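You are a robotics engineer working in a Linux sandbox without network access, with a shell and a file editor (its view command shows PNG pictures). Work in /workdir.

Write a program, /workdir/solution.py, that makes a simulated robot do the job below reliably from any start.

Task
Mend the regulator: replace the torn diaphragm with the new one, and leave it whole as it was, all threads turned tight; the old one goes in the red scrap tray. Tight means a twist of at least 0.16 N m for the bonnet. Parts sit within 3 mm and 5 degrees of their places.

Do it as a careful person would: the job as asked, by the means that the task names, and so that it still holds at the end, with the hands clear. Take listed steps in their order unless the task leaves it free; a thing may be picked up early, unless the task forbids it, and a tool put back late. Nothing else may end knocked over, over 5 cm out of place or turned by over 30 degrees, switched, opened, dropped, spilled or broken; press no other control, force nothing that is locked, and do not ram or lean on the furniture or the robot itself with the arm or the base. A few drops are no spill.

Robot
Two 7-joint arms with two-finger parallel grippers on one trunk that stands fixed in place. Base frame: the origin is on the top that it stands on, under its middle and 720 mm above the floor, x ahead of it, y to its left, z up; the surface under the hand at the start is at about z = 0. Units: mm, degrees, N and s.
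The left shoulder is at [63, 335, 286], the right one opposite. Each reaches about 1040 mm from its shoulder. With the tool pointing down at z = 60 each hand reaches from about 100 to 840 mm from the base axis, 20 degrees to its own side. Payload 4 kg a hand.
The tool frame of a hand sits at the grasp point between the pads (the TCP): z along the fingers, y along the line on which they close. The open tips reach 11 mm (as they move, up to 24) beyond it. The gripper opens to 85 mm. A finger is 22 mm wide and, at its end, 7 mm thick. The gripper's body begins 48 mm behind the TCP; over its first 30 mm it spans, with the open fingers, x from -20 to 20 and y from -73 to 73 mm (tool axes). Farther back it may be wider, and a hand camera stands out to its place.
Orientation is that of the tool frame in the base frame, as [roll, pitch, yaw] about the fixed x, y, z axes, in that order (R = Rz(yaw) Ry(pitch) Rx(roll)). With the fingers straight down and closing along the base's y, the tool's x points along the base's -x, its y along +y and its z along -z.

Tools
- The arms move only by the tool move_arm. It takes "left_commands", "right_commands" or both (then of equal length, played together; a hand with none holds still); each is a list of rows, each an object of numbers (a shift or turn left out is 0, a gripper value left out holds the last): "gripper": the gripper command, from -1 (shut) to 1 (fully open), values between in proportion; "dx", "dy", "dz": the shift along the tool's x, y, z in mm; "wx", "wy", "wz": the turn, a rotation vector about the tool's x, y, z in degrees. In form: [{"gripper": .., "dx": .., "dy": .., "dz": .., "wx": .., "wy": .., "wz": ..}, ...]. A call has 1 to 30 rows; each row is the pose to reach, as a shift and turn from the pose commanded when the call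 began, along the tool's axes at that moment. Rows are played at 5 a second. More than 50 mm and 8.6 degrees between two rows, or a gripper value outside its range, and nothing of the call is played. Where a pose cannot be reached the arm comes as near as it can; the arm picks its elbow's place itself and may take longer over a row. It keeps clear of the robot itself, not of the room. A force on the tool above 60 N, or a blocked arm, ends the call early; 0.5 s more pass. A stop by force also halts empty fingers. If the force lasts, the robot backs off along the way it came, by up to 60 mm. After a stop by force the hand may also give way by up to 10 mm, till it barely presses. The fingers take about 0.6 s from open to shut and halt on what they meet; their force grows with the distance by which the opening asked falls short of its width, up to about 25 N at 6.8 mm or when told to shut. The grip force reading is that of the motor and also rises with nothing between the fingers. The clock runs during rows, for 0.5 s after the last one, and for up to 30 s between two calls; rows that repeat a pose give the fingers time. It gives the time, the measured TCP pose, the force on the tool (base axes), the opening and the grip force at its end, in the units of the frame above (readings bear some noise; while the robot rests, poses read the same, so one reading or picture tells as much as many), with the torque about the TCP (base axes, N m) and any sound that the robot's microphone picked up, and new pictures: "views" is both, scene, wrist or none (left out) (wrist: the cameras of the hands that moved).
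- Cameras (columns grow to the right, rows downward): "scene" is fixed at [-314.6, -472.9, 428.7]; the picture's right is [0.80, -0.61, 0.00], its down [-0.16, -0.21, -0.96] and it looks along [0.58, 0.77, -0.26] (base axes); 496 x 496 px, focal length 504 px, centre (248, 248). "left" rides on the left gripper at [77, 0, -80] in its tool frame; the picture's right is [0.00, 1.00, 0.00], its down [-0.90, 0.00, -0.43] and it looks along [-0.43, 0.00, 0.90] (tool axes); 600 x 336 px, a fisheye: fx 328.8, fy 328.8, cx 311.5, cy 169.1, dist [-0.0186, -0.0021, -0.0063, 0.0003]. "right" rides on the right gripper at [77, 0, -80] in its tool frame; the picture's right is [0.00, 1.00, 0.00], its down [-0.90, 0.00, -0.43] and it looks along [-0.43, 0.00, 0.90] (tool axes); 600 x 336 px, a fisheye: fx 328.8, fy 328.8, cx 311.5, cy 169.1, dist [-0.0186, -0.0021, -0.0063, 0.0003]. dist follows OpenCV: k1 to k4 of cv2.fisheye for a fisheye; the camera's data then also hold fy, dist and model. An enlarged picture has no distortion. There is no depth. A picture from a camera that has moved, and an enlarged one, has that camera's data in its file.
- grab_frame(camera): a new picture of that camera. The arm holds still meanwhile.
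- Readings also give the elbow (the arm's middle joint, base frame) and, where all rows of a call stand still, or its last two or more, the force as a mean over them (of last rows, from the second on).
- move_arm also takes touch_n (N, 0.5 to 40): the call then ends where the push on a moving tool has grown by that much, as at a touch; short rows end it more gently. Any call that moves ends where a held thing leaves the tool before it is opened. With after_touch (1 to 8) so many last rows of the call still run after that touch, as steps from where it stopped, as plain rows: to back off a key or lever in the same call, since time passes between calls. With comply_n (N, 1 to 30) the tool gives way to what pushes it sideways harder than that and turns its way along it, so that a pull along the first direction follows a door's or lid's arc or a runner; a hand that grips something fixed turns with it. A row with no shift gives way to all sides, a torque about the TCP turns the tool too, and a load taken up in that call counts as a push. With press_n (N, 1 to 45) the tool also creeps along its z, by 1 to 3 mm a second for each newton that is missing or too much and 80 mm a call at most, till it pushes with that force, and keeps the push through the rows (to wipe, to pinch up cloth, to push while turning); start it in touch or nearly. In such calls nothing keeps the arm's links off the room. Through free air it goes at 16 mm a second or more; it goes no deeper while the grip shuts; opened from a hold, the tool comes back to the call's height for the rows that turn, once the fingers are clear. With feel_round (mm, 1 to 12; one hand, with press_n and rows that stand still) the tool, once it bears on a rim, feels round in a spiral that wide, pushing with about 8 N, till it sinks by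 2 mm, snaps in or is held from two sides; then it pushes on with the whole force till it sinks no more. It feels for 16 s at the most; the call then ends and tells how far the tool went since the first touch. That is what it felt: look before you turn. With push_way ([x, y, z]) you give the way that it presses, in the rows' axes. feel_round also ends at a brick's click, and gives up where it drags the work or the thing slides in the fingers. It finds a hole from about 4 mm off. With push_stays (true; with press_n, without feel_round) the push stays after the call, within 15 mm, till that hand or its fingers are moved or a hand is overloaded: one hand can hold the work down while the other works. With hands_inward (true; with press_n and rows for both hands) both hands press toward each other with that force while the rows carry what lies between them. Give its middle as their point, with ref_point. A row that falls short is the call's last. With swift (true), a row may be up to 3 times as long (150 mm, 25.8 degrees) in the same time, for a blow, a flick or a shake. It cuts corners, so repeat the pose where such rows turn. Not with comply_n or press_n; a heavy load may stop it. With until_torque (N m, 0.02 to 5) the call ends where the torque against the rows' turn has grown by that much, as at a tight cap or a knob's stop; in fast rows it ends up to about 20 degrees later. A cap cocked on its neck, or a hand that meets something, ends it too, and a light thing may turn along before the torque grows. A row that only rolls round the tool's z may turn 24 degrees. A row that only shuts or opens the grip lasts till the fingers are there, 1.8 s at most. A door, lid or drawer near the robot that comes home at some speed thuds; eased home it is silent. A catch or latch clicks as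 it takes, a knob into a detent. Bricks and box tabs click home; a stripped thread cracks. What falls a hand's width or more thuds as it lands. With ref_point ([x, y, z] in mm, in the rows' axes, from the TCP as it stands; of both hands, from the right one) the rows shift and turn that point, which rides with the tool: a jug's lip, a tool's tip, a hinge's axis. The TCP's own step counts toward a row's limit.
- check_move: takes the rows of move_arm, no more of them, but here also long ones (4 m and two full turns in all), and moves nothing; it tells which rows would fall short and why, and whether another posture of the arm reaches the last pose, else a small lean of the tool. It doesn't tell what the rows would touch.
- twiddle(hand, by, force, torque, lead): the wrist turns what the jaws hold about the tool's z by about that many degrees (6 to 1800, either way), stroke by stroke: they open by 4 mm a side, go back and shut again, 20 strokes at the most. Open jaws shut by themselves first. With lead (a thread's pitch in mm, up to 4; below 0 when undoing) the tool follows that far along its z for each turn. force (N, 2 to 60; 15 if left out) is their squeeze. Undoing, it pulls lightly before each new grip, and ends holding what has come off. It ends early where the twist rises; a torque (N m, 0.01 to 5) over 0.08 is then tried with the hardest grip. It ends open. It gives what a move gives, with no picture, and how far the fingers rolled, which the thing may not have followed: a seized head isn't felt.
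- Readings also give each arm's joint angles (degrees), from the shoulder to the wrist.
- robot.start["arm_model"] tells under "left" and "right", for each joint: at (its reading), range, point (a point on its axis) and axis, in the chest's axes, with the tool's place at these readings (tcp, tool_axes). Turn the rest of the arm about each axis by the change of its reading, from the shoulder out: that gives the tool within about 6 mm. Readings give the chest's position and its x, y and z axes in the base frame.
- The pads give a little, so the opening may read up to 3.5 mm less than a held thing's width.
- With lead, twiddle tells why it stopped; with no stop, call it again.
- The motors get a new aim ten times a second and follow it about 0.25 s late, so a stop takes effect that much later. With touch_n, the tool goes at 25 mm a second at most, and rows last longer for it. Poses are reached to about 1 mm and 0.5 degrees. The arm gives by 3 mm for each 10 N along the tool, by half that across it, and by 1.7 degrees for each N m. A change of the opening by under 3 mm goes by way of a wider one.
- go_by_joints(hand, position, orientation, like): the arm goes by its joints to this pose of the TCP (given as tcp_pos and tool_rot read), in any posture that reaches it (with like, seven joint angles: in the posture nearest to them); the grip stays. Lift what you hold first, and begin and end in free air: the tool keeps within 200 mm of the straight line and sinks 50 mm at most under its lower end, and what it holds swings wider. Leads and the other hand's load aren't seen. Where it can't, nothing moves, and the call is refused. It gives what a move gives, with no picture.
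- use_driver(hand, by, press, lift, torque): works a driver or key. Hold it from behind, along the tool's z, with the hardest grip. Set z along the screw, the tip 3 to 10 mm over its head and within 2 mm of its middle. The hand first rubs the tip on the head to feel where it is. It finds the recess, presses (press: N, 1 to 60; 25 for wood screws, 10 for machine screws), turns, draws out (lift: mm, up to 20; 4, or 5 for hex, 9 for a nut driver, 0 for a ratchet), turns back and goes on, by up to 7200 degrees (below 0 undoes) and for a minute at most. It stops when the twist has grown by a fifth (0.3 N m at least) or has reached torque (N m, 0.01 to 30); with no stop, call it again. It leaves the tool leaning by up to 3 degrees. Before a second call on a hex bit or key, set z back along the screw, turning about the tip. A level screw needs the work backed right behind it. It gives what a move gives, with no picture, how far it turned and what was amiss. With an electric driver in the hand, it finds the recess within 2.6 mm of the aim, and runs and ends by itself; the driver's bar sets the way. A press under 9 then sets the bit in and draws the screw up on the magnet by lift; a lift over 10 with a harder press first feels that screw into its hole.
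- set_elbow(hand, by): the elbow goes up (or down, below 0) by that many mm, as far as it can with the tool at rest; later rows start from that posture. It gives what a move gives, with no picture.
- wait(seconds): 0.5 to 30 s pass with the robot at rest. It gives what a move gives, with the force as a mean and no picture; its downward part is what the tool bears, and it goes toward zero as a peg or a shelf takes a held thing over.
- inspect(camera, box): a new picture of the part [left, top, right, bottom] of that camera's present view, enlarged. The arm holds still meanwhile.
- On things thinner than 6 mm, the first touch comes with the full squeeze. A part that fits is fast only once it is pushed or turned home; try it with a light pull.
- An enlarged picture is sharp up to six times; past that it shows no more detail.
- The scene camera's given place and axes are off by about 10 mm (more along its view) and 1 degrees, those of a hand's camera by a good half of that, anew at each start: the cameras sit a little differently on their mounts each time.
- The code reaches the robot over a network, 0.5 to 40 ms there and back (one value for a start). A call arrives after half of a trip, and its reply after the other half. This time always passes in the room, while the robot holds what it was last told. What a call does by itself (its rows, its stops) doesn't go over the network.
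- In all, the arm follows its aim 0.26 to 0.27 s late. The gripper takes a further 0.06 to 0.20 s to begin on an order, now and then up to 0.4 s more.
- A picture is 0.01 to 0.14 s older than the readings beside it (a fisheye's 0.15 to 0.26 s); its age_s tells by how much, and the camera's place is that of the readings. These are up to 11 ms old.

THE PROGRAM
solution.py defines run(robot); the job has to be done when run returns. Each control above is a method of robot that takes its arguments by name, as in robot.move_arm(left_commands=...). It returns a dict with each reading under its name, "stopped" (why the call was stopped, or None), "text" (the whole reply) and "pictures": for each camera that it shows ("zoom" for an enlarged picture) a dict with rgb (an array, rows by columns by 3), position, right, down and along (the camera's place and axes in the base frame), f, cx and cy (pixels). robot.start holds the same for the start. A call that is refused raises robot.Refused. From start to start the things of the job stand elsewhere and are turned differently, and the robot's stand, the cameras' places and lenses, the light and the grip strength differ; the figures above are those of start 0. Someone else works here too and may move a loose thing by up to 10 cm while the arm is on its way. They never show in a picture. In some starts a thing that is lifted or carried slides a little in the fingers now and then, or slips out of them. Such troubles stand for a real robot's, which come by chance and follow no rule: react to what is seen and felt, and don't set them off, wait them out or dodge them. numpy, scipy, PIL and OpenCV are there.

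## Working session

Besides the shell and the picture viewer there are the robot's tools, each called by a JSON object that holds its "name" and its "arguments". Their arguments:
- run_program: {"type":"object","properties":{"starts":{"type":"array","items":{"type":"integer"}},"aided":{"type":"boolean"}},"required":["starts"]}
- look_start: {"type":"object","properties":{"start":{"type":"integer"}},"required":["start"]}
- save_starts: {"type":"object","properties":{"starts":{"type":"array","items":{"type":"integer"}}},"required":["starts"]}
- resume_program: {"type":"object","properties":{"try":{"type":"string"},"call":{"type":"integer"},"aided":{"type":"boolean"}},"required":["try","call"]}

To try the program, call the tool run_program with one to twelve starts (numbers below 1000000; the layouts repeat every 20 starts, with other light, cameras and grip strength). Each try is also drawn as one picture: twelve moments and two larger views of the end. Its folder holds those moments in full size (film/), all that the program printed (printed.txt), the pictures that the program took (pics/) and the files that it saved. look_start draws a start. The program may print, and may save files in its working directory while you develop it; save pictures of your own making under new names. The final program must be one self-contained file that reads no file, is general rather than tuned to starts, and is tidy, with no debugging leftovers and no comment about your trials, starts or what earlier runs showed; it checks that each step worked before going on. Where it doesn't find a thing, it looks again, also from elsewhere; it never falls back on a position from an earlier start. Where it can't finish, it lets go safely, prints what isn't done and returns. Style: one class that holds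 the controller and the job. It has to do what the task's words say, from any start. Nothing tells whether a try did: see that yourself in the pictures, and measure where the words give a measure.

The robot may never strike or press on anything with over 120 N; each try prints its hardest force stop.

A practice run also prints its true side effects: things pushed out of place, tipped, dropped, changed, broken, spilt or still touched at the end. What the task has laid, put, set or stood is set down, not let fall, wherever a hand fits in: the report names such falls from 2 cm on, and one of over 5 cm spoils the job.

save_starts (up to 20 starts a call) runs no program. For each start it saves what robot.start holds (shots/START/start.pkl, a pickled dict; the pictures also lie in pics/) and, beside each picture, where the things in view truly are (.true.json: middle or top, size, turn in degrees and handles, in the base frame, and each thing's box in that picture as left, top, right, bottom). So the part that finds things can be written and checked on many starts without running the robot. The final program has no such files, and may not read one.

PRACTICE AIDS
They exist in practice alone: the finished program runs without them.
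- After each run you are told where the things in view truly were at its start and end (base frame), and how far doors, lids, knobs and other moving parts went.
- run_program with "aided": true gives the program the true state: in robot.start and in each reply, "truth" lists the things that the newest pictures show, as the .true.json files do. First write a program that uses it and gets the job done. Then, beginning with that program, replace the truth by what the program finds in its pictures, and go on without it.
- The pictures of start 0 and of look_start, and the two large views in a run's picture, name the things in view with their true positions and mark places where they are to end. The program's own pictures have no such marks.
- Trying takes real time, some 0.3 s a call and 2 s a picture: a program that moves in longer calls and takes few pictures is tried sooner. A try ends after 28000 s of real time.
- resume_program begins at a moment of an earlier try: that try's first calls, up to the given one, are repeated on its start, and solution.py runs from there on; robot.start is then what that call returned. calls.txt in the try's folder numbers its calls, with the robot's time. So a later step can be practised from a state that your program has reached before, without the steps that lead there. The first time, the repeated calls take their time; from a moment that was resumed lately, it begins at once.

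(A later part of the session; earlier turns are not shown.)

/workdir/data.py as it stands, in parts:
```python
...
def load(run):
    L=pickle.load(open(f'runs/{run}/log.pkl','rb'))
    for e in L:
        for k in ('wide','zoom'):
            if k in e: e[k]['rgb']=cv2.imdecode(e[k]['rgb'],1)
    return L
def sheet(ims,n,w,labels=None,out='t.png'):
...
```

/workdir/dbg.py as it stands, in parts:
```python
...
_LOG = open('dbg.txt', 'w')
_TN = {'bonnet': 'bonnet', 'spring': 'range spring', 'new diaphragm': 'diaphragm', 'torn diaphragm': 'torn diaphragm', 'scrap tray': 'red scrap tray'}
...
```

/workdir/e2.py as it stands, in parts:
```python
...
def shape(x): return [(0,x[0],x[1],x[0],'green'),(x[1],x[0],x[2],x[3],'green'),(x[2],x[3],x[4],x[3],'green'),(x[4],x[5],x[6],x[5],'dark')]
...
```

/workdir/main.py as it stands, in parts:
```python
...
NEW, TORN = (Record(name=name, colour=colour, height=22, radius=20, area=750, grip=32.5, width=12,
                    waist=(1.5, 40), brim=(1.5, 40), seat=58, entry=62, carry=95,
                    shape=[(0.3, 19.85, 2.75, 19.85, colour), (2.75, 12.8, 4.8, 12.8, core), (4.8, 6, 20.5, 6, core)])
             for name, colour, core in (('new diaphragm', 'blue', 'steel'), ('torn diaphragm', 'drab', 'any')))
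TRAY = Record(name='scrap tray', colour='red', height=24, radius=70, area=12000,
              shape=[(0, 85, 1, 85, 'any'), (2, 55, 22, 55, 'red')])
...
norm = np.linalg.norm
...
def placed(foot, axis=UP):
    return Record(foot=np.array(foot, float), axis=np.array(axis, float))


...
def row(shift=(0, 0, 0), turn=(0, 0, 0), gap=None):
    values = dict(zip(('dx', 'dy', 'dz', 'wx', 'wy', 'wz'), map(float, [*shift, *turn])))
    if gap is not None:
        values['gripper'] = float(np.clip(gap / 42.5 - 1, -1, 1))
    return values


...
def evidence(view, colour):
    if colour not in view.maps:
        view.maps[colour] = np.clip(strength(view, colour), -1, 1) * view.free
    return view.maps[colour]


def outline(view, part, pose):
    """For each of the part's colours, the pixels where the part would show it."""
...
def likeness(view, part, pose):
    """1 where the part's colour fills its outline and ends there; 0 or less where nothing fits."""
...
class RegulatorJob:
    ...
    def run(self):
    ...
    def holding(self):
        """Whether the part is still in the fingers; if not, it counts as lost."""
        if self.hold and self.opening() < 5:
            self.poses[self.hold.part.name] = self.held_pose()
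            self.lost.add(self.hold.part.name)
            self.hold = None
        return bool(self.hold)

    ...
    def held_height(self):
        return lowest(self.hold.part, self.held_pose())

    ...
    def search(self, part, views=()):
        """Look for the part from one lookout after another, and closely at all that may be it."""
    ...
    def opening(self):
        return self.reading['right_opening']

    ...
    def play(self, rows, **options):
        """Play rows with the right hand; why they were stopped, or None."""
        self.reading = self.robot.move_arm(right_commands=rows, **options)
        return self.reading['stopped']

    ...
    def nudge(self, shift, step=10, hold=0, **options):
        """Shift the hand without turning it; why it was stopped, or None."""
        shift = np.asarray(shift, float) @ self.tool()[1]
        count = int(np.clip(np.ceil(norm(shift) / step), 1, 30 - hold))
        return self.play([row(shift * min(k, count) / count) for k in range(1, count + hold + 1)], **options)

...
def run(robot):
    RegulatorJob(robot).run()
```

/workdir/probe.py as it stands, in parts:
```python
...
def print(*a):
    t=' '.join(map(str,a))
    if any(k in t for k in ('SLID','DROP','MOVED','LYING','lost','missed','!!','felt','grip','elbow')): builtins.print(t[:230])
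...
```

{"name": "resume_program", "arguments": {"try": "020_start39", "call": 121, "aided": true}}

```text
start 39: the program ran to its end; ended at 187 s after 27 calls; force stops 0; side effects: rg bonnet is still touched; picture: runs/022_start39/film.png
truly, at the start (base frame, mm): diaphragm middle [335.0, 110.0, 11.0], turned -96.0 degrees; bonnet middle [245.0, 65.0, 88.0], turned -90.0 degrees; red scrap tray top [270.0, 230.0, 4.0], turned -90.0 degrees; gas meter middle [610.0, 585.0, 220.0], turned 0.0 degrees; dust cap middle [675.0, 600.0, 355.0], turned 0.0 degrees; regulator leaflet middle [536.0, 72.0, 133.0], turned -93.0 degrees; pulse sensor middle [180.0, -230.0, 28.0], turned -90.0 degrees; scrap tray middle [270.0, 230.0, 12.0], turned -90.0 degrees
truly, at the end (base frame, mm): diaphragm middle [335.0, 110.0, 11.0], turned -96.0 degrees; range spring middle [245.0, 65.0, 83.0], turned -90.0 degrees; bonnet middle [245.0, 65.0, 205.0], turned 111.0 degrees; torn diaphragm middle [245.0, 65.0, 69.0], turned -90.0 degrees; red scrap tray top [270.0, 230.0, 4.0], turned -90.0 degrees; scrap tray middle [270.0, 230.0, 12.0], turned -90.0 degrees; dust cap middle [545.0, 600.0, 355.0], turned 0.0 degrees; regulator leaflet middle [536.0, 72.0, 133.0], turned -93.0 degrees; pulse sensor middle [180.0, -230.0, 28.0], turned -90.0 degrees; dust cap middle [675.0, 600.0, 355.0], turned 0.0 degrees; gas meter middle [610.0, 585.0, 220.0], turned 0.0 degrees
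[245.7  64.1 184.3] [-0.3, -0.6, -0.6] {'bonnet': ([246.0, 64.0, 165.0], 0), 'range spring': ([245.0, 65.0, 83.0], 0), 'torn diaphragm': ([245.0, 65.0, 69.0], 0)}
[246.   63.8 189.5] [0.4, -0.6, -1.2] {'bonnet': ([246.0, 64.0, 170.0], 0), 'range spring': ([245.0, 65.0, 83.0], 0), 'torn diaphragm': ([245.0, 65.0, 69.0], 0)}
[244.5  63.6 194.3] [0.4, 0.3, -1.7] {'bonnet': ([245.0, 63.0, 175.0], 0), 'range spring': ([245.0, 65.0, 83.0], 0), 'torn diaphragm': ([245.0, 65.0, 69.0], 0)}
[244.2  63.7 199.9] [-0.1, -0.6, -0.9] {'bonnet': ([244.0, 64.0, 181.0], 0), 'range spring': ([245.0, 65.0, 83.0], 0), 'torn diaphragm': ([245.0, 65.0, 69.0], 0)}
[243.8  64.3 205. ] [-0.6, 0.7, -0.5] {'bonnet': ([244.0, 64.0, 186.0], 0), 'range spring': ([245.0, 65.0, 83.0], 0), 'torn diaphragm': ([245.0, 65.0, 69.0], 0)}
[243.8  64.5 209.3] [0.3, 0.9, -1.6] {'bonnet': ([244.0, 64.0, 190.0], 0), 'range spring': ([245.0, 65.0, 83.0], 0), 'torn diaphragm': ([245.0, 65.0, 69.0], 0)}
[243.7  63.9 215.1] [0.2, -0.7, -1.5] {'bonnet': ([244.0, 64.0, 196.0], 0), 'range spring': ([245.0, 65.0, 83.0], 0), 'torn diaphragm': ([245.0, 65.0, 69.0], 0)}
[244.5  65.  219.2] [-0.2, -0.3, -0.7] {'bonnet': ([245.0, 65.0, 200.0], 0), 'range spring': ([245.0, 65.0, 83.0], 0), 'torn diaphragm': ([245.0, 65.0, 69.0], 0)}
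calls 25 pics 17 clock 187.0
```

```bash
cd /workdir && ls runs/020_start39/film; python - <<'E'
import re,glob,numpy as np
# offset of the hand from the axis after the first 12 mm of the bonnet's lift
out=[]
for d in sorted(glob.glob('runs/0[12]*_start*')):
    try: s=open(d+'/dbg.txt').read()
    except: continue
    b=re.search(r'< calibrate True.*?TRUE \[([\d.]+), ([\d.]+)',s); m=re.search(r"n7 \{'touch_n': 6\} t\S+ \[([\d.-]+), ([\d.-]+), ([\d.-]+)\].*?F\[([^\]]*)\].*\n< unscrew",s)
    if b and m: out.append((round(float(np.hypot(float(m[1])-float(b[1]),float(m[2])-float(b[2]))),1),d[5:]))
print(sorted(out)[::-1][:14],len(out))
E
```

```text
00_0s.png
01_30s.png
02_58s.png
03_87s.png
04_109s.png
05_138s.png
06_174s.png
07_219s.png
08_273s.png
09_361s.png
10_451s.png
11_543s.png
[(3.0, '017_start3'), (2.4, '020_start39'), (2.0, '016_start4'), (1.6, '016_start5'), (1.5, '016_start3'), (1.3, '014_start11'), (0.9, '020_start28'), (0.5, '018_start12')] 8
```

```bash
cd /workdir && cat > drop2.py <<'E'
def _SCRIPT(job, spy):
    rng = np.random.default_rng(int(abs(sum(spy.start['right_tcp_pos']) * 10)) + _SEED)
    events = _EVENTS or [_ALL[i] for i in rng.choice(len(_ALL), _N, replace=False)]
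    count, lift = {}, job.lift
    def dropping():
        part = job.hold.part
        if not getattr(job.hold, 'counted', False):
            job.hold.counted = True
            if not job.hold.askew:
                key = (part.name, int(job.poses[TORN.name] is job.poses[TRAY.name] or norm(job.poses[TORN.name].foot[:2] - job.poses[TRAY.name].foot[:2]) < 5 and part is not TORN))
                if key in events:
                    events.remove(key)
                    h = rng.uniform(8, min(70, part.carry - job.held_height()))
                    job.nudge([0, 0, h], step=5); job.play([row(gap=job.opening() + 5)] * 4); job.play([row(gap=0)] * 3)
                    if job.opening() > 5:
                        job.play([row(gap=job.opening() + 5)] * 2); job.nudge([0, 0, 45], step=15); job.play([row(gap=0)] * 3)
                    job.holding(); seen = {}
                    for c in ('right', 'scene'):
                        for t in spy.grab_frame(camera=c).get('truth') or []: seen[t['name']] = t
                    t = seen.get(_TN[part.name]); msg = f"DROP {key} h{h:.0f} -> {t and (t['centre'], t['tilt'])}"
                    print(msg); _LOG.write(msg + '\n')
                    return False
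        return lift()
    job.lift = dropping
    job.run()
_ALL = [('bonnet', 0), ('bonnet', 1), ('spring', 0), ('spring', 1), ('torn diaphragm', 0), ('new diaphragm', 1)]
_EVENTS = None; _N = 4; _SEED = 0
E
cat main.py dbg.py drop2.py > solution.py
```

```text
(no output)
```

{"name": "run_program", "arguments": {"starts": [39,41,42,44,47,51,53,55], "aided": true}}

```text
start 39: the program ran to its end; ended at 974 s after 581 calls; force stops 0; side effects: none; picture: runs/023_start39/film.png
truly, at the start (base frame, mm): diaphragm middle [335.0, 110.0, 11.0], turned -96.0 degrees; bonnet middle [245.0, 65.0, 88.0], turned -90.0 degrees; red scrap tray top [270.0, 230.0, 4.0], turned -90.0 degrees; gas meter middle [610.0, 585.0, 220.0], turned 0.0 degrees; dust cap middle [675.0, 600.0, 355.0], turned 0.0 degrees; regulator leaflet middle [536.0, 72.0, 133.0], turned -93.0 degrees; pulse sensor middle [180.0, -230.0, 28.0], turned -90.0 degrees; scrap tray middle [270.0, 230.0, 12.0], turned -90.0 degrees
truly, at the end (base frame, mm): diaphragm middle [335.0, 110.0, 11.0], turned -96.0 degrees; range spring middle [341.0, -10.0, 20.0], turned -138.0 degrees; bonnet middle [245.0, -54.0, 37.0], turned 74.0 degrees; torn diaphragm middle [245.0, 65.0, 69.0], turned -94.0 degrees; red scrap tray top [270.0, 230.0, 4.0], turned -90.0 degrees; pulse sensor middle [180.0, -230.0, 28.0], turned -90.0 degrees; turbine meter leaflet middle [534.0, -450.0, 133.0], turned -90.0 degrees; dust cap middle [675.0, 600.0, 355.0], turned 0.0 degrees; gas meter middle [610.0, 585.0, 220.0], turned 0.0 degrees; regulator leaflet middle [536.0, 72.0, 133.0], turned -93.0 degrees
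DROP ('bonnet', 0) h44 -> ([245.0, 65.0, 93.0], 0)
DROP ('torn diaphragm', 0) h21 -> ([245.0, 65.0, 69.0], 0)
Stopped: the torn diaphragm was not found. Not done: put the torn diaphragm in the scrap tray; fit the new diaphragm, the spring and the bonnet; tighten the bonnet.
calls 581 pics 146 clock 973.7

start 41: the program ran to its end; ended at 754 s after 568 calls; force stops 0; side effects: none; picture: runs/023_start41/film.png
truly, at the start (base frame, mm): diaphragm middle [363.0, 86.0, 11.0], turned 114.0 degrees; bonnet middle [295.0, 65.0, 88.0], turned -90.0 degrees; red scrap tray top [320.0, 230.0, 4.0], turned -90.0 degrees; dust cap middle [595.0, 600.0, 355.0], turned 0.0 degrees; gas meter middle [660.0, 585.0, 220.0], turned 0.0 degrees; dust cap middle [725.0, 600.0, 355.0], turned 0.0 degrees; regulator leaflet middle [566.0, 82.0, 133.0], turned -89.0 degrees; pulse sensor middle [230.0, -230.0, 28.0], turned -90.0 degrees; scrap tray middle [320.0, 230.0, 12.0], turned -90.0 degrees
truly, at the end (base frame, mm): diaphragm middle [295.0, 64.0, 69.0], turned 150.0 degrees; bonnet middle [295.0, 65.0, 88.0], turned 126.0 degrees; torn diaphragm middle [321.0, 231.0, 15.0], turned -59.0 degrees; red scrap tray top [320.0, 230.0, 4.0], turned -90.0 degrees; scrap tray middle [320.0, 230.0, 12.0], turned -90.0 degrees; regulator leaflet middle [566.0, 82.0, 133.0], turned -89.0 degrees; dust cap middle [595.0, 600.0, 355.0], turned 0.0 degrees; pulse sensor middle [230.0, -230.0, 28.0], turned -90.0 degrees
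DROP ('bonnet', 0) h51 -> ([295.0, 65.0, 93.0], 0)
DROP ('spring', 0) h30 -> ([294.0, 64.0, 83.0], 0)
DROP ('torn diaphragm', 0) h36 -> ([293.0, 79.0, 73.0], 0)
DROP ('new diaphragm', 1) h16 -> ([363.0, 85.0, 11.0], 0)
The bonnet was tightened with 0.28 N m.
The regulator is mended.
calls 568 pics 109 clock 753.8

start 42: the program ran to its end; ended at 881 s after 632 calls; force stops 0; side effects: none; picture: runs/023_start42/film.png
truly, at the start (base frame, mm): diaphragm middle [208.0, 169.0, 11.0], turned 81.0 degrees; bonnet middle [215.0, 55.0, 88.0], turned 180.0 degrees; red scrap tray top [380.0, 30.0, 4.0], turned -180.0 degrees; scrap tray middle [380.0, 30.0, 12.0], turned -180.0 degrees; regulator leaflet middle [155.0, -163.0, 133.0], turned -180.0 degrees; yellow hose middle [610.0, 307.0, 4.0]; dust cap middle [750.0, -245.0, 355.0], turned -90.0 degrees; yellow hose plug middle [582.0, 206.0, 8.0], turned -180.0 degrees
truly, at the end (base frame, mm): diaphragm middle [215.0, 55.0, 69.0], turned 104.0 degrees; bonnet middle [215.0, 55.0, 88.0], turned 33.0 degrees; torn diaphragm middle [378.0, 31.0, 15.0], turned 133.0 degrees; red scrap tray top [380.0, 30.0, 4.0], turned -180.0 degrees; regulator leaflet middle [155.0, -163.0, 133.0], turned -180.0 degrees; scrap tray middle [380.0, 30.0, 12.0], turned -180.0 degrees; pulse sensor middle [-80.0, 120.0, 28.0], turned -180.0 degrees
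DROP ('bonnet', 0) h48 -> ([215.0, 55.0, 93.0], 0)
DROP ('spring', 0) h33 -> ([215.0, 55.0, 83.0], 0)
DROP ('torn diaphragm', 0) h23 -> ([215.0, 55.0, 69.0], 0)
DROP ('new diaphragm', 1) h11 -> ([208.0, 169.0, 11.0], 0)
The bonnet was tightened with 0.29 N m.
The regulator is mended.
calls 632 pics 130 clock 881.4

start 44: the program ran to its end; ended at 656 s after 474 calls; force stops 0; side effects: none; picture: runs/023_start44/film.png
truly, at the start (base frame, mm): diaphragm middle [87.0, -29.0, 11.0], turned 158.0 degrees; bonnet middle [245.0, 165.0, 88.0], turned -90.0 degrees; red scrap tray top [270.0, 330.0, 4.0], turned -90.0 degrees; dust cap middle [545.0, 700.0, 355.0], turned 0.0 degrees; regulator leaflet middle [538.0, 181.0, 133.0], turned -90.0 degrees; gas meter middle [610.0, 685.0, 220.0], turned 0.0 degrees; pulse sensor middle [180.0, -130.0, 28.0], turned -90.0 degrees; scrap tray middle [270.0, 330.0, 12.0], turned -90.0 degrees; dust cap middle [675.0, 700.0, 355.0], turned 0.0 degrees
truly, at the end (base frame, mm): diaphragm middle [245.0, 164.0, 69.0], turned -102.0 degrees; bonnet middle [245.0, 165.0, 88.0], turned 36.0 degrees; torn diaphragm middle [271.0, 331.0, 15.0], turned -89.0 degrees; red scrap tray top [270.0, 330.0, 4.0], turned -90.0 degrees; scrap tray middle [270.0, 330.0, 12.0], turned -90.0 degrees; dust cap middle [545.0, 700.0, 355.0], turned 0.0 degrees; regulator leaflet middle [538.0, 181.0, 133.0], turned -90.0 degrees; pulse sensor middle [180.0, -130.0, 28.0], turned -90.0 degrees
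DROP ('spring', 0) h26 -> ([245.0, 166.0, 83.0], 0)
DROP ('torn diaphragm', 0) h31 -> ([245.0, 165.0, 69.0], 0)
DROP ('new diaphragm', 1) h17 -> ([86.0, -30.0, 11.0], 0)
DROP ('bonnet', 1) h24 -> ([361.0, 126.0, 37.0], 0)
The bonnet was tightened with 0.28 N m.
The regulator is mended.
calls 474 pics 98 clock 655.9

start 47: the program ran to its end; ended at 369 s after 280 calls; force stops 0; side effects: none; picture: runs/023_start47/film.png
truly, at the start (base frame, mm): diaphragm middle [233.0, -138.0, 11.0], turned -175.0 degrees; bonnet middle [295.0, 65.0, 88.0], turned -90.0 degrees; red scrap tray top [320.0, 230.0, 4.0], turned -90.0 degrees; scrap tray middle [320.0, 230.0, 12.0], turned -90.0 degrees; regulator leaflet middle [611.0, 29.0, 133.0], turned -93.0 degrees; pulse sensor middle [230.0, -230.0, 28.0], turned -90.0 degrees; dust cap middle [595.0, 600.0, 355.0], turned 0.0 degrees; yellow hose plug middle [144.0, 432.0, 8.0], turned -90.0 degrees
truly, at the end (base frame, mm): diaphragm middle [233.0, -138.0, 11.0], turned -175.0 degrees; range spring middle [416.0, 66.0, 20.0], turned -93.0 degrees; bonnet middle [180.0, 25.0, 37.0], turned 58.0 degrees; torn diaphragm middle [319.0, 232.0, 15.0], turned -43.0 degrees; red scrap tray top [320.0, 230.0, 4.0], turned -90.0 degrees; scrap tray middle [320.0, 230.0, 12.0], turned -90.0 degrees; dust cap middle [595.0, 600.0, 355.0], turned 0.0 degrees; yellow hose plug middle [144.0, 432.0, 8.0], turned -90.0 degrees; regulator leaflet middle [611.0, 29.0, 133.0], turned -93.0 degrees; yellow hose plug middle [144.0, 488.0, 8.0], turned -90.0 degrees
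DROP ('spring', 0) h33 -> ([294.0, 65.0, 83.0], 0)
DROP ('torn diaphragm', 0) h33 -> ([296.0, 65.0, 71.0], 6)
Stopped: the new diaphragm is out of reach. Not done: fit the new diaphragm, the spring and the bonnet; tighten the bonnet.
calls 280 pics 52 clock 369.4

start 51: the program ran to its end; ended at 901 s after 683 calls; force stops 0; side effects: none; picture: runs/023_start51/film.png
truly, at the start (base frame, mm): diaphragm middle [149.0, -49.0, 11.0], turned -156.0 degrees; bonnet middle [295.0, 115.0, 88.0], turned -90.0 degrees; red scrap tray top [320.0, 280.0, 4.0], turned -90.0 degrees; gas meter middle [660.0, 635.0, 220.0], turned 0.0 degrees; regulator leaflet middle [581.0, 161.0, 133.0], turned -95.0 degrees; dust cap middle [725.0, 650.0, 355.0], turned 0.0 degrees; scrap tray middle [320.0, 280.0, 12.0], turned -90.0 degrees; pulse sensor middle [230.0, -180.0, 28.0], turned -90.0 degrees; yellow hose plug middle [144.0, 482.0, 8.0], turned -90.0 degrees; yellow hose plug middle [144.0, 538.0, 8.0], turned -90.0 degrees; green hose plug middle [144.0, 590.0, 8.0], turned -90.0 degrees
truly, at the end (base frame, mm): diaphragm middle [295.0, 115.0, 69.0], turned -106.0 degrees; bonnet middle [295.0, 115.0, 88.0], turned 121.0 degrees; torn diaphragm middle [320.0, 280.0, 15.0], turned -83.0 degrees; red scrap tray top [320.0, 280.0, 4.0], turned -90.0 degrees; scrap tray middle [320.0, 280.0, 12.0], turned -90.0 degrees; regulator leaflet middle [581.0, 161.0, 133.0], turned -95.0 degrees; dust cap middle [595.0, 650.0, 355.0], turned 0.0 degrees; pulse sensor middle [230.0, -180.0, 28.0], turned -90.0 degrees
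DROP ('bonnet', 0) h8 -> ([295.0, 115.0, 93.0], 0)
DROP ('torn diaphragm', 0) h19 -> ([295.0, 115.0, 69.0], 0)
DROP ('new diaphragm', 1) h31 -> ([149.0, -49.0, 11.0], 0)
DROP ('spring', 1) h59 -> ([181.0, 81.0, 20.0], 0)
The bonnet was tightened with 0.27 N m.
The regulator is mended.
calls 683 pics 143 clock 900.5

start 53: the program ran to its end; ended at 665 s after 506 calls; force stops 0; side effects: none; picture: runs/023_start53/film.png
truly, at the start (base frame, mm): diaphragm middle [395.0, -246.0, 11.0], turned 105.0 degrees; bonnet middle [295.0, 65.0, 88.0], turned -90.0 degrees; red scrap tray top [320.0, 230.0, 4.0], turned -90.0 degrees; regulator leaflet middle [560.0, 133.0, 133.0], turned -79.0 degrees; scrap tray middle [320.0, 230.0, 12.0], turned -90.0 degrees; gas meter middle [660.0, 585.0, 220.0], turned 0.0 degrees; pulse sensor middle [230.0, -230.0, 28.0], turned -90.0 degrees; dust cap middle [725.0, 600.0, 355.0], turned 0.0 degrees; yellow hose plug middle [144.0, 432.0, 8.0], turned -90.0 degrees
truly, at the end (base frame, mm): diaphragm middle [294.0, 65.0, 69.0], turned 115.0 degrees; range spring middle [294.0, 64.0, 83.0], turned -81.0 degrees; bonnet middle [179.0, 32.0, 37.0], turned 151.0 degrees; torn diaphragm middle [321.0, 232.0, 15.0], turned -85.0 degrees; red scrap tray top [320.0, 230.0, 4.0], turned -90.0 degrees; dust cap middle [595.0, 600.0, 355.0], turned 0.0 degrees; pulse sensor middle [230.0, -230.0, 28.0], turned -90.0 degrees; scrap tray middle [320.0, 230.0, 12.0], turned -90.0 degrees; regulator leaflet middle [560.0, 133.0, 133.0], turned -79.0 degrees
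DROP ('bonnet', 0) h18 -> ([295.0, 65.0, 93.0], 0)
DROP ('spring', 0) h36 -> ([295.0, 65.0, 83.0], 0)
DROP ('new diaphragm', 1) h54 -> ([394.0, -246.0, 11.0], 0)
DROP ('bonnet', 1) h40 -> ([179.0, 32.0, 37.0], 0)
Stopped: the arm was stopped on its way (stopped in row 3 (right hand): the held thing left the tool; the commanded pose is now the measured one). Not done: fit the new diaphragm, the spring and the bonnet; tighten the bonnet.
calls 506 pics 109 clock 664.7

start 55: the program ran to its end; ended at 580 s after 456 calls; force stops 0; side effects: none; picture: runs/023_start55/film.png
truly, at the start (base frame, mm): diaphragm middle [98.0, -25.0, 11.0], turned -173.0 degrees; bonnet middle [295.0, 65.0, 88.0], turned -90.0 degrees; red scrap tray top [320.0, 230.0, 4.0], turned -90.0 degrees; dust cap middle [595.0, 600.0, 355.0], turned 0.0 degrees; scrap tray middle [320.0, 230.0, 12.0], turned -90.0 degrees; regulator leaflet middle [599.0, 45.0, 133.0], turned -90.0 degrees; pulse sensor middle [230.0, -230.0, 28.0], turned -90.0 degrees
truly, at the end (base frame, mm): diaphragm middle [98.0, -25.0, 11.0], turned -173.0 degrees; bonnet middle [295.0, 65.0, 93.0], turned 113.0 degrees; red scrap tray top [320.0, 230.0, 4.0], turned -90.0 degrees; scrap tray middle [320.0, 230.0, 12.0], turned -90.0 degrees; dust cap middle [595.0, 600.0, 355.0], turned 0.0 degrees; regulator leaflet middle [599.0, 45.0, 133.0], turned -90.0 degrees; pulse sensor middle [230.0, -230.0, 28.0], turned -90.0 degrees
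DROP ('bonnet', 0) h49 -> ([295.0, 65.0, 93.0], 0)
Stopped: the bonnet could not be set aside. Not done: set the bonnet aside; take the spring out; put the torn diaphragm in the scrap tray; fit the new diaphragm, the spring and the bonnet; tighten the bonnet.
calls 456 pics 97 clock 579.7
```

```bash
cd /workdir && tail -32 runs/023_start53/dbg.txt | cut -c1-260 | sed 's/^ *//'; echo ======; sed -n '/^DROP/,$p' runs/023_start55/dbg.txt | grep -v "see_held\|inspect\|grab_frame\|check_hold\|> " | sed 's/^ *//' | cut -c1-230 | sed -n 1,62p
```

```text
> plan_grasp bonnet
< plan_grasp <grasp [181.   29.4  55. ] twist 0 w33 tilt 0 True> cpu 0.0
#491 move n2  t646.9 [179.7, 29.7, 115.3] [-179.8, -0.3, 72.0] F[-0.2, -0.3, -0.1] T-0.01 op52.2 
#492 move n16 {'touch_n': 4} t650.7 [180.7, 28.3, 54.6] [-179.8, -0.2, 72.0] F[0.2, 0.1, -0.3] T-0.01 op52.2 
#493 move n2  t651.6 [180.7, 28.3, 54.6] [-179.8, -0.3, 72.0] F[0.8, -0.9, 0.2] T0.0 op52.2 
#494 move n2  t652.6 [182.0, 29.0, 54.6] [-179.8, -0.3, 72.0] F[-0.1, -0.1, -0.8] T-0.04 op52.2 
#495 move n2  t653.5 [181.0, 29.2, 55.6] [-179.8, -0.3, 72.0] F[-0.7, 0.1, -0.5] T0.0 op52.2 
> measure bonnet
#496 inspect pic106
< measure 0.18 pose <[180.8  29.5   0. ] tilt 0 az 0> TRUE mid [181.0, 29.0, 37.0] tilt 0 err [-0.2  0.5  0. ] age 0 cpu 0.3
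#497 move n3  t655.4 [181.0, 29.1, 55.5] [-179.9, -0.3, 72.0] F[-0.5, 0.1, -0.5] T0.0 op32.3 
> take_hold bonnet <[180.8  29.5   0. ] tilt 0 az 0> True
> see_held 
#498 inspect pic107
< see_held [ 0.8 17.2  1.3] pose <[181.   29.5  -0. ] tilt 0 az -18> TRUE mid [181.0, 29.0, 37.0] tilt 0 err [ 0.1  0.4 -0. ] age 0 grasp [ 0.3 18.5  0.3] askew False cpu 0.4
< take_hold None pose <[181.   29.5  -0. ] tilt 0 az -18> TRUE mid [181.0, 29.0, 37.0] tilt 0 err [ 0.1  0.4 -0. ] age 0 grasp [ 0.3 18.5  0.3] askew False cpu 0.4
< pick True cpu 1.0
> install 
#499 move n8  t657.9 [181.4, 29.9, 95.2] [-179.8, -0.2, 72.0] F[-0.2, 0.0, -0.9] T0.0 op32.3 
#500 move n4  t659.7 [181.6, 30.0, 95.6] [-179.8, -0.3, 72.0] F[-0.6, -0.6, 0.5] T0.0 op38.1 
#501 move n3  t661.0 [182.6, 30.7, 97.7] [-179.9, -0.3, 71.9] F[0.8, -0.4, 5.2] T0.02 op0.0 
#502 grab_frame pic108
#503 grab_frame pic109
DROP ('bonnet', 1) h40 -> ([179.0, 32.0, 37.0], 0)
< install False cpu 0.0
> clear bonnet
> search bonnet
#504 move n6  t662.0 [182.1, 31.7, 127.3] [-179.9, -0.9, 72.1] F[-0.6, 0.8, 1.8] T-0.02 op0.0 ['stopped in row 3 (right hand): the held thing left the tool; the commanded pose is now the measured one']
> withdraw 
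#505 move n2  t663.2 [181.6, 29.7, 125.3] [180.0, -0.5, 72.1] F[-0.5, 0.1, 0.6] T-0.04 op18.8 
#506 move n5  t664.7 [182.0, 28.0, 302.1] [179.9, -0.2, 72.1] F[-0.7, 0.1, 0.1] T-0.01 op18.8 
< withdraw None cpu 0.0
======
< carry False cpu 0.0
< set_down False cpu 0.0
#123 move n4  t176.6 [293.8, 65.0, 330.4] [179.8, -0.1, 149.5] F[0.9, -0.5, -1.1] T0.03 op0.2 
#124 move n10  t179.1 [258.8, 191.0, 380.7] [179.9, 0.2, 90.2] F[-0.7, 0.3, -0.5] T-0.02 op84.7 
#126 move n14  t182.5 [171.4, 129.0, 379.9] [179.8, 0.2, -179.9] F[-0.2, 0.1, 0.1] T-0.01 op84.7 
#128 move n22  t187.5 [346.1, 146.3, 379.7] [-180.0, 0.5, 21.2] F[0.1, -0.6, -0.2] T-0.03 op84.7 
#129 move n5  t189.1 [370.2, 150.4, 378.8] [-180.0, -0.1, 0.0] F[0.8, -0.2, 0.3] T-0.01 op84.7 
#132 move n6  t191.6 [323.9, 64.0, 300.4] [-179.9, -0.1, 0.0] F[0.8, 0.1, -0.2] T-0.04 op84.7 
#135 move n10  t194.2 [312.3, 91.8, 299.8] [179.9, 0.0, 59.7] F[0.5, -1.2, -0.8] T-0.04 op84.7 
#138 move n11  t197.0 [279.4, 91.7, 300.3] [179.9, 0.1, 119.4] F[-0.2, 0.0, 0.2] T0.04 op84.7 
#141 move n8  t200.0 [294.8, 65.8, 300.6] [-179.8, 0.1, 59.7] F[0.1, 0.3, -0.7] T0.02 op51.9 
#142 move n5  t201.6 [294.0, 63.7, 188.5] [179.9, 0.0, 59.9] F[0.5, -0.4, -0.3] T0.03 op51.9 
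#143 move n4 {'touch_n': 4} t203.2 [295.6, 66.1, 171.4] [179.9, 0.1, 59.5] F[-0.2, -0.6, 0.4] T-0.03 op51.9 
< approach True cpu 0.0
#145 move n2  t204.3 [295.6, 66.2, 171.5] [179.9, 0.1, 59.5] F[0.2, 0.1, 0.3] T0.03 op51.9 
#146 move n16 {'touch_n': 4} t208.1 [294.6, 65.2, 111.7] [179.9, 0.1, 59.5] F[0.4, 0.1, -1.2] T0.01 op51.9 
#147 move n2  t209.0 [295.1, 65.1, 110.8] [179.9, 0.1, 59.5] F[-0.7, -0.3, 0.5] T0.01 op51.9 
#149 move n3  t211.0 [295.6, 65.8, 111.9] [-179.8, -0.1, 59.7] F[1.4, 0.6, 2.2] T0.01 op32.6 
< pick True cpu 1.0
< free_spot [[180.  30.] -108.01] cpu 0.1
#152 move n4 {'touch_n': 12} t212.8 [295.6, 65.8, 111.5] [-179.9, 0.0, 59.8] F[1.2, 3.2, 0.2] T-0.03 op32.6 ['TOUCH']
#153 move n2  t214.2 [295.5, 64.5, 112.5] [-179.9, 0.0, 59.8] F[0.0, -0.2, 0.0] T-0.01 op52.2 
#154 move n2  t215.1 [295.8, 65.2, 154.4] [-179.9, -0.1, 59.8] F[0.0, 1.6, 0.0] T0.02 op52.2 
#155 move n3  t216.3 [295.6, 64.9, 153.4] [-179.9, 0.0, 59.8] F[1.0, 0.4, 0.7] T-0.01 op52.2 
< let_go None cpu 0.0
< lift False cpu 0.0
< carry False cpu 0.0
< set_down False cpu 0.0
#156 move n5  t217.8 [294.7, 64.7, 328.5] [179.7, -0.2, 59.8] F[0.2, 0.5, -1.6] T-0.04 op52.2 
#157 move n7  t219.8 [259.9, 190.7, 380.0] [-179.8, 0.1, 89.8] F[-0.4, -0.3, 0.2] T-0.01 op85.0 
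#159 move n15  t223.3 [171.4, 129.8, 381.4] [179.8, 0.1, 179.9] F[0.9, 0.4, 0.1] T0.02 op85.0 
#161 move n22  t228.4 [346.0, 148.0, 380.1] [180.0, 0.4, 21.9] F[0.3, 0.0, -0.2] T0.03 op85.0 
#162 move n5  t229.9 [370.4, 150.5, 379.8] [179.7, -0.4, 0.1] F[-0.7, 0.0, -0.4] T-0.02 op85.0 
#165 move n6  t232.6 [323.1, 63.9, 299.4] [-179.9, -0.2, -0.4] F[-0.1, 0.4, 1.2] T0.0 op85.0 
#168 move n11  t235.4 [311.2, 91.4, 300.4] [-179.6, 0.1, 59.6] F[-0.2, 0.3, -0.5] T0.0 op85.0 
#171 move n11  t238.2 [278.7, 89.4, 300.5] [-180.0, -0.1, 119.4] F[0.0, 0.3, -0.7] T0.0 op85.0 
#174 move n8  t241.5 [296.1, 65.6, 300.3] [179.8, -0.1, 59.5] F[0.1, 0.2, 0.3] T0.0 op52.2 
#175 move n5  t243.0 [294.0, 67.3, 189.7] [-179.9, 0.0, 60.2] F[0.1, -0.2, 0.4] T-0.01 op52.2 
#176 move n4 {'touch_n': 4} t244.7 [295.8, 64.0, 172.0] [-179.9, -0.1, 59.7] F[0.5, -0.2, 1.1] T-0.01 op52.2 
< approach True cpu 0.0
#178 move n2  t245.8 [295.3, 66.2, 170.7] [179.7, 0.2, 59.3] F[-0.1, 0.2, -0.4] T-0.01 op52.2 
#179 move n16 {'touch_n': 4} t249.6 [295.0, 64.3, 109.7] [179.7, 0.2, 59.3] F[-0.4, -0.1, -0.6] T0.01 op52.2 
#180 move n2  t250.5 [294.6, 65.6, 109.8] [179.7, 0.2, 59.3] F[0.1, 0.2, 0.1] T0.03 op52.2 
#181 move n2  t251.5 [294.6, 65.5, 109.8] [179.7, 0.2, 59.3] F[0.1, 0.5, 0.3] T0.01 op52.2 
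#182 move n2  t252.4 [294.6, 65.5, 109.8] [179.7, 0.2, 59.3] F[-0.3, -0.2, -0.2] T-0.01 op52.2 
#183 move n2  t253.4 [295.6, 65.7, 109.8] [179.7, 0.2, 59.3] F[0.6, -0.8, -0.5] T0.03 op52.2 
#184 move n2  t254.3 [295.8, 65.6, 111.0] [179.7, 0.2, 59.3] F[-0.2, -0.3, -0.4] T0.0 op52.2 
#185 move n2  t255.3 [295.1, 65.2, 109.6] [179.7, 0.2, 59.3] F[1.4, -0.4, -0.1] T0.01 op52.2 
#187 move n3  t257.1 [295.4, 65.2, 109.8] [179.7, 0.2, 59.3] F[0.7, -0.3, 0.5] T0.02 op32.7 
< pick True cpu 1.0
< free_spot [[180.  30.] -108.01] cpu 0.0
#190 move n4 {'touch_n': 12} t258.8 [295.3, 65.1, 109.5] [179.8, 0.1, 59.3] F[0.4, -0.5, 0.0] T0.0 op32.7 ['TOUCH']
#191 move n2  t260.2 [295.4, 65.1, 109.5] [179.8, 0.1, 59.3] F[0.4, 0.0, 0.3] T0.01 op51.8 
#192 move n2  t261.1 [295.2, 65.3, 152.7] [179.8, 0.0, 59.3] F[-0.1, -0.3, 0.3] T-0.04 op51.8 
#193 move n3  t262.3 [295.2, 65.2, 152.2] [179.8, 0.1, 59.3] F[-0.3, -0.3, 0.4] T0.02 op51.8 
< let_go None cpu 0.0
< lift False cpu 0.0
< carry False cpu 0.0
< set_down False cpu 0.0
#194 move n5  t264.0 [294.4, 65.9, 331.3] [-179.8, 0.0, 59.3] F[-0.1, 0.4, 0.8] T0.02 op51.8 
#195 move n7  t265.9 [261.2, 189.6, 378.8] [-179.5, -0.2, 90.2] F[0.6, 0.7, -0.4] T-0.02 op85.3 
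#197 move n15  t269.5 [171.0, 129.8, 378.9] [-179.9, 0.4, 179.8] F[-0.1, 0.2, 0.7] T0.0 op85.3 
```

```bash
cd /workdir && for s in 39 41 42 51; do echo == $s; grep -E "^DROP|< (examine|search|pick F|install F|set_down F|measure None)" runs/023_start$s/dbg.txt | sed -n '/^DROP/,$p' | sed 's/^ *//; s/ pose <[^>]*>//; s/ cpu.*//; s/ az -\?[0-9]*//' | cut -c1-150 | uniq -c | head -24; done
```

```text
== 39
      1 DROP ('bonnet', 0) h44 -> ([245.0, 65.0, 93.0], 0)
      1 < set_down False
      1 < examine <[244.2  64.7  56.1] tilt 0> TRUE mid [245.0, 65.0, 93.0] tilt 0 err [-0.8 -0.3  0.1] age 0
      1 < search <[244.2  64.7  56.1] tilt 0> TRUE mid [245.0, 65.0, 93.0] tilt 0 err [-0.8 -0.3  0.1] age 0
      1 < set_down False
      1 < examine <[243.8  65.   56.7] tilt 0> TRUE mid [245.0, 65.0, 93.0] tilt 0 err [-1.2  0.   0.7] age 0
      1 < search <[243.8  65.   56.7] tilt 0> TRUE mid [245.0, 65.0, 93.0] tilt 0 err [-1.2  0.   0.7] age 0
      1 DROP ('torn diaphragm', 0) h21 -> ([245.0, 65.0, 69.0], 0)
      1 < set_down False
     19 < examine None
== 41
      1 DROP ('bonnet', 0) h51 -> ([295.0, 65.0, 93.0], 0)
      1 < set_down False
      1 < examine <[295.3  64.   55.5] tilt 0> TRUE mid [295.0, 65.0, 93.0] tilt 0 err [ 0.3 -1.  -0.5] age 0
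      1 < search <[295.3  64.   55.5] tilt 0> TRUE mid [295.0, 65.0, 93.0] tilt 0 err [ 0.3 -1.  -0.5] age 0
      1 < set_down False
      1 < examine <[295.6  63.8  54.9] tilt 0> TRUE mid [295.0, 65.0, 93.0] tilt 0 err [ 0.6 -1.2 -1.1] age 0
      1 < search <[295.6  63.8  54.9] tilt 0> TRUE mid [295.0, 65.0, 93.0] tilt 0 err [ 0.6 -1.2 -1.1] age 0
      1 DROP ('spring', 0) h30 -> ([294.0, 64.0, 83.0], 0)
      1 < set_down False
      1 < examine <[294.3  63.3  62.6] tilt 0> TRUE mid [294.0, 64.0, 83.0] tilt 0 err [ 0.3 -0.7 -0.4] age 0
      1 < search <[294.3  63.3  62.6] tilt 0> TRUE mid [294.0, 64.0, 83.0] tilt 0 err [ 0.3 -0.7 -0.4] age 0
      1 DROP ('torn diaphragm', 0) h36 -> ([293.0, 79.0, 73.0], 0)
      1 < set_down False
      1 < examine None
      1 < examine <[293.6  78.   61.2] tilt 0> TRUE mid [293.0, 79.0, 73.0] tilt 0 err [ 0.6 -1.  -0.8] age 0
      1 < search <[293.6  78.   61.2] tilt 0> TRUE mid [293.0, 79.0, 73.0] tilt 0 err [ 0.6 -1.  -0.8] age 0
      1 DROP ('new diaphragm', 1) h16 -> ([363.0, 85.0, 11.0], 0)
      1 < install False
      1 < examine <[362.8  84.3   0. ] tilt 0> TRUE mid [363.0, 85.0, 11.0] tilt 0 err [-0.2 -0.7  0. ] age 0
      1 < search <[362.8  84.3   0. ] tilt 0> TRUE mid [363.0, 85.0, 11.0] tilt 0 err [-0.2 -0.7  0. ] age 0
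== 42
      1 DROP ('bonnet', 0) h48 -> ([215.0, 55.0, 93.0], 0)
      1 < set_down False
      1 < examine <[215.3  55.7  55.8] tilt 0> TRUE mid [215.0, 55.0, 93.0] tilt 0 err [ 0.3  0.7 -0.2] age 0
      1 < search <[215.3  55.7  55.8] tilt 0> TRUE mid [215.0, 55.0, 93.0] tilt 0 err [ 0.3  0.7 -0.2] age 0
      1 < set_down False
      1 < examine <[215.3  55.7  55.8] tilt 0> TRUE mid [215.0, 55.0, 93.0] tilt 0 err [ 0.3  0.7 -0.2] age 0
      1 < search <[215.3  55.7  55.8] tilt 0> TRUE mid [215.0, 55.0, 93.0] tilt 0 err [ 0.3  0.7 -0.2] age 0
      1 DROP ('spring', 0) h33 -> ([215.0, 55.0, 83.0], 0)
      1 < set_down False
      1 < examine <[215.7  55.4  62.2] tilt 0> TRUE mid [215.0, 55.0, 83.0] tilt 0 err [ 0.7  0.4 -0.8] age 0
      1 < search <[215.7  55.4  62.2] tilt 0> TRUE mid [215.0, 55.0, 83.0] tilt 0 err [ 0.7  0.4 -0.8] age 0
      1 DROP ('torn diaphragm', 0) h23 -> ([215.0, 55.0, 69.0], 0)
      1 < set_down False
      6 < examine None
      1 < examine <[215.6  55.8  59. ] tilt 0> TRUE mid [215.0, 55.0, 69.0] tilt 0 err [0.6 0.8 1. ] age 0
      1 < search <[215.6  55.8  59. ] tilt 0> TRUE mid [215.0, 55.0, 69.0] tilt 0 err [0.6 0.8 1. ] age 0
      1 DROP ('new diaphragm', 1) h11 -> ([208.0, 169.0, 11.0], 0)
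      1 < install False
      1 < examine <[208.6 169.9   0. ] tilt 0> TRUE mid [208.0, 169.0, 11.0] tilt 0 err [0.6 0.9 0. ] age 0
      1 < search <[208.6 169.9   0. ] tilt 0> TRUE mid [208.0, 169.0, 11.0] tilt 0 err [0.6 0.9 0. ] age 0
== 51
      1 DROP ('bonnet', 0) h8 -> ([295.0, 115.0, 93.0], 0)
      1 < set_down False
      1 < examine <[295.1 115.5  56.6] tilt 0> TRUE mid [295.0, 115.0, 93.0] tilt 0 err [0.1 0.5 0.6] age 0
      1 < search <[295.1 115.5  56.6] tilt 0> TRUE mid [295.0, 115.0, 93.0] tilt 0 err [0.1 0.5 0.6] age 0
      1 < set_down False
      1 < examine <[295.1 115.2  55.3] tilt 0> TRUE mid [295.0, 115.0, 93.0] tilt 0 err [ 0.1  0.2 -0.7] age 0
      1 < search <[295.1 115.2  55.3] tilt 0> TRUE mid [295.0, 115.0, 93.0] tilt 0 err [ 0.1  0.2 -0.7] age 0
      1 < set_down False
      1 < examine <[295.  115.4  56.2] tilt 0> TRUE mid [295.0, 115.0, 93.0] tilt 0 err [0.  0.4 0.2] age 0
      1 < search <[295.  115.4  56.2] tilt 0> TRUE mid [295.0, 115.0, 93.0] tilt 0 err [0.  0.4 0.2] age 0
      1 < set_down False
      1 < examine <[295.  115.2  55.6] tilt 0> TRUE mid [295.0, 115.0, 93.0] tilt 0 err [-0.   0.2 -0.4] age 0
      1 < search <[295.  115.2  55.6] tilt 0> TRUE mid [295.0, 115.0, 93.0] tilt 0 err [-0.   0.2 -0.4] age 0
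      1 < set_down False
      1 < examine <[295.1 115.4  56.2] tilt 0> TRUE mid [295.0, 115.0, 93.0] tilt 0 err [0.1 0.4 0.2] age 0
      1 < search <[295.1 115.4  56.2] tilt 0> TRUE mid [295.0, 115.0, 93.0] tilt 0 err [0.1 0.4 0.2] age 0
      1 < set_down False
      1 < examine <[294.9 115.   55.1] tilt 0> TRUE mid [295.0, 115.0, 93.0] tilt 0 err [-0.1 -0.  -0.9] age 0
      1 < search <[294.9 115.   55.1] tilt 0> TRUE mid [295.0, 115.0, 93.0] tilt 0 err [-0.1 -0.  -0.9] age 0
      1 DROP ('torn diaphragm', 0) h19 -> ([295.0, 115.0, 69.0], 0)
      1 < set_down False
      1 < examine <[294.9 115.3  58.5] tilt 0> TRUE mid [295.0, 115.0, 69.0] tilt 0 err [-0.1  0.3  0.5] age 0
      1 < search <[294.9 115.3  58.5] tilt 0> TRUE mid [295.0, 115.0, 69.0] tilt 0 err [-0.1  0.3  0.5] age 0
      1 DROP ('new diaphragm', 1) h31 -> ([149.0, -49.0, 11.0], 0)
```

```bash
cd /workdir && sed -n "/^DROP ('torn/,\$p" runs/023_start39/dbg.txt | grep -E "< candidates|> examine|inspect" | sed 's/^ *//; s/ cpu.*//; s/ tilt 0 az 0//g' | cut -c1-170 | head -34; grep "< calibrate" runs/023_start39/dbg.txt; cat data.py | head -50
```

```text
< candidates [<[244.3  64.5  53.7] s0.48> <[242.2  46.9  20.3] s0.30> <[215.9  57.4   1.9] s0.31> <[475.5 114.2  27.9] s0.27>]
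> examine torn diaphragm [244.3  64.5  64.7]
#282 inspect pic55
#285 inspect pic56
#288 inspect pic57
> examine torn diaphragm [242.2  46.9  31.3]
#291 inspect pic58
#294 inspect pic59
#297 inspect pic60
> examine torn diaphragm [215.9  57.4  12.9]
#300 inspect pic61
#304 inspect pic62
#307 inspect pic63
< candidates [<[244.4  64.4  53.5] s0.48> <[216.   58.3   3.4] s0.31> <[240.   39.    4.8] s0.30>]
< candidates [<[215.9  57.8   2.8] s0.32> <[239.6  40.2   6.5] s0.31> <[241.4  57.5  39.1] s0.28>]
< candidates [<[244.5  65.3  54.5] s0.45> <[215.6  59.5   0.5] s0.26>]
< candidates [<[244.7  65.8  54.8] s0.45> <[228.8  60.3  25.2] s0.27> <[474.5 115.9  28.5] s0.29>]
> examine torn diaphragm [474.5 115.9  39.5]
#321 inspect pic68
#324 inspect pic69
#329 inspect pic70
< candidates [<[244.4  65.8  55.4] s0.41> <[ 471.3 -303.5   34.2] s0.36>]
> examine torn diaphragm [ 471.3 -303.5   45.2]
#335 inspect pic72
#338 inspect pic73
#342 inspect pic74
< candidates [<[19.9  4.  33. ] s0.28> <[499.9  93.6 -25.4] s0.27>]
> examine torn diaphragm [19.9  4.  44. ]
#348 inspect pic76
#354 inspect pic77
> examine torn diaphragm [499.9  93.6 -14.4]
#358 inspect pic78
#362 inspect pic79
#366 inspect pic80
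  < calibrate True mount [-1.  -3.9 -6.7 -0.5  0.3 -0.2] body [244.1  64.8] grey [109. 111. 111.] TRUE [245.0, 65.0, 88.0] cpu 4.7
import pickle,cv2,numpy as np
def load(run):
    L=pickle.load(open(f'runs/{run}/log.pkl','rb'))
    for e in L:
        for k in ('wide','zoom'):
            if k in e: e[k]['rgb']=cv2.imdecode(e[k]['rgb'],1)
    return L
def sheet(ims,n,w,labels=None,out='t.png'):
    o=[]
    for i,im in enumerate(ims):
        im=np.ascontiguousarray(im[...,::-1]) if im.ndim==3 else cv2.cvtColor(im,cv2.COLOR_GRAY2BGR)
        s=w/im.shape[1]; im=cv2.resize(im,None,fx=s,fy=s,interpolation=cv2.INTER_AREA if s<1 else cv2.INTER_LINEAR)[:,:w]
        if labels: cv2.putText(im,str(labels[i]),(3,14),0,0.5,(0,255,255),1)
        o.append(im)
    rows=[]
    for i in range(0,len(o),n):
        r=o[i:i+n]; c=np.zeros((max(x.shape[0] for x in r),w*n,3),np.uint8)
        for k,x in enumerate(r): c[:x.shape[0],k*w:k*w+x.shape[1]]=x
        rows.append(c)
    cv2.imwrite(out,np.vstack(rows))
import glob,os
def allruns(pat='runs/01[12]*/log.pkl'): return sorted(os.path.basename(os.path.dirname(f)) for f in glob.glob(pat))
```

```bash
cd /workdir && cat > rep.py <<'E'
"""offline views from a run's pictures"""
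import json,glob,re,cv2,numpy as np,pickle
from main import *
from scipy.spatial.transform import Rotation
class Run:
    def __init__(s,name):
        s.dir=f'runs/{name}'; s.log=open(s.dir+'/dbg.txt').read().split('\n')
        s.files=[f for f in sorted(glob.glob(s.dir+'/pics/*.png'),key=lambda f:int(f.split('/')[-1].split('_')[0])) if not f.split('/')[-1].startswith('000')]
        c=[l for l in s.log if '< calibrate True' in l][0]
        g=lambda k:np.array([float(x) for x in re.search(k+r' \[([^\]]*)\]',c)[1].split()])
        s.job=RegulatorJob.__new__(RegulatorJob); s.job.mount,s.job.body,s.job.grey=g('mount'),g('body'),g('grey')
        s.state={}; last=None
        for l in s.log:
            m=re.search(r' t[\d.]+ \[([^\]]*)\] \[([^\]]*)\].* op([\d.]+)',l)
            if m: last=([float(x) for x in m[1].split(',')],[float(x) for x in m[2].split(',')],float(m[3]))
            m=re.search(r' pic(\d+)$',l)
            if m: s.state[int(m[1])]=last
    def shot(s,k,point=None):
        f=s.files[k-1]; p=json.load(open(f[:-4]+'.json')); p['rgb']=cv2.imread(f)[...,::-1]
        t,r,o=s.state[k]
        return Record(picture=p,tcp=np.array(t),axes=Rotation.from_euler('xyz',r,degrees=True).as_matrix(),opening=o,point=None if point is None else np.array(point,float))
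    def view(s,k,point=None): return s.job.view(s.shot(k,point))
def panel(run,k,point,part,pose,w=320):
    v=run.view(k,point); rgb=cv2.resize(np.ascontiguousarray(run.shot(k).picture['rgb']),v.free.shape[::-1],interpolation=cv2.INTER_AREA).copy()
    e=evidence(v,part.colour); ev=np.dstack([((e+1)*127).astype(np.uint8)]*3)
    m=outline(v,part,pose)[part.colour]; cs,_=cv2.findContours(m,cv2.RETR_LIST,cv2.CHAIN_APPROX_NONE); cv2.drawContours(ev,cs,-1,(255,0,0),1)
    return [rgb,ev]
E
cat runs/023_start39/pics/$(ls runs/023_start39/pics | grep zoom.json | head -1) | head -c 400; python - <<'E'
from rep import *; import data
r=Run('023_start39'); print(len(r.files)); pt=[244.3,64.5,64.7]; pose=placed([244.3,64.8,58])
ims=[]
for k in (55,56,57):
    ims+=panel(r,k,pt,TORN,pose); v=r.view(k,pt); print(likeness(v,TORN,pose)); m=outline(v,TORN,pose)['drab']>0; L=v.log[m]; print(np.percentile(np.c_[L[:,0]-L[:,2],L[:,0]-L[:,1],L[:,1]],[10,50,90],axis=0).round(2).tolist())
data.sheet(ims,6,215)
E
```

```text
{"position": [289.2, 167.2, 376.4], "right": [0.9076, -0.4198, -0.0005], "down": [-0.3786, -0.8188, 0.4315], "along": [-0.1816, -0.3915, -0.9021], "f": 1434.8, "cx": 288.2, "cy": 407.2, "age_s": 0.223}146
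0.5853948196466313
[[0.16, 0.08, -0.8], [0.21, 0.1, -0.06], [0.24, 0.11, 0.13]]
0.47866260449748366
[[0.16, 0.08, -0.62], [0.2, 0.1, 0.01], [0.23, 0.11, 0.2]]
0.30542203597824363
[[0.15, 0.08, -0.41], [0.2, 0.1, 0.07], [0.23, 0.12, 0.23]]
```

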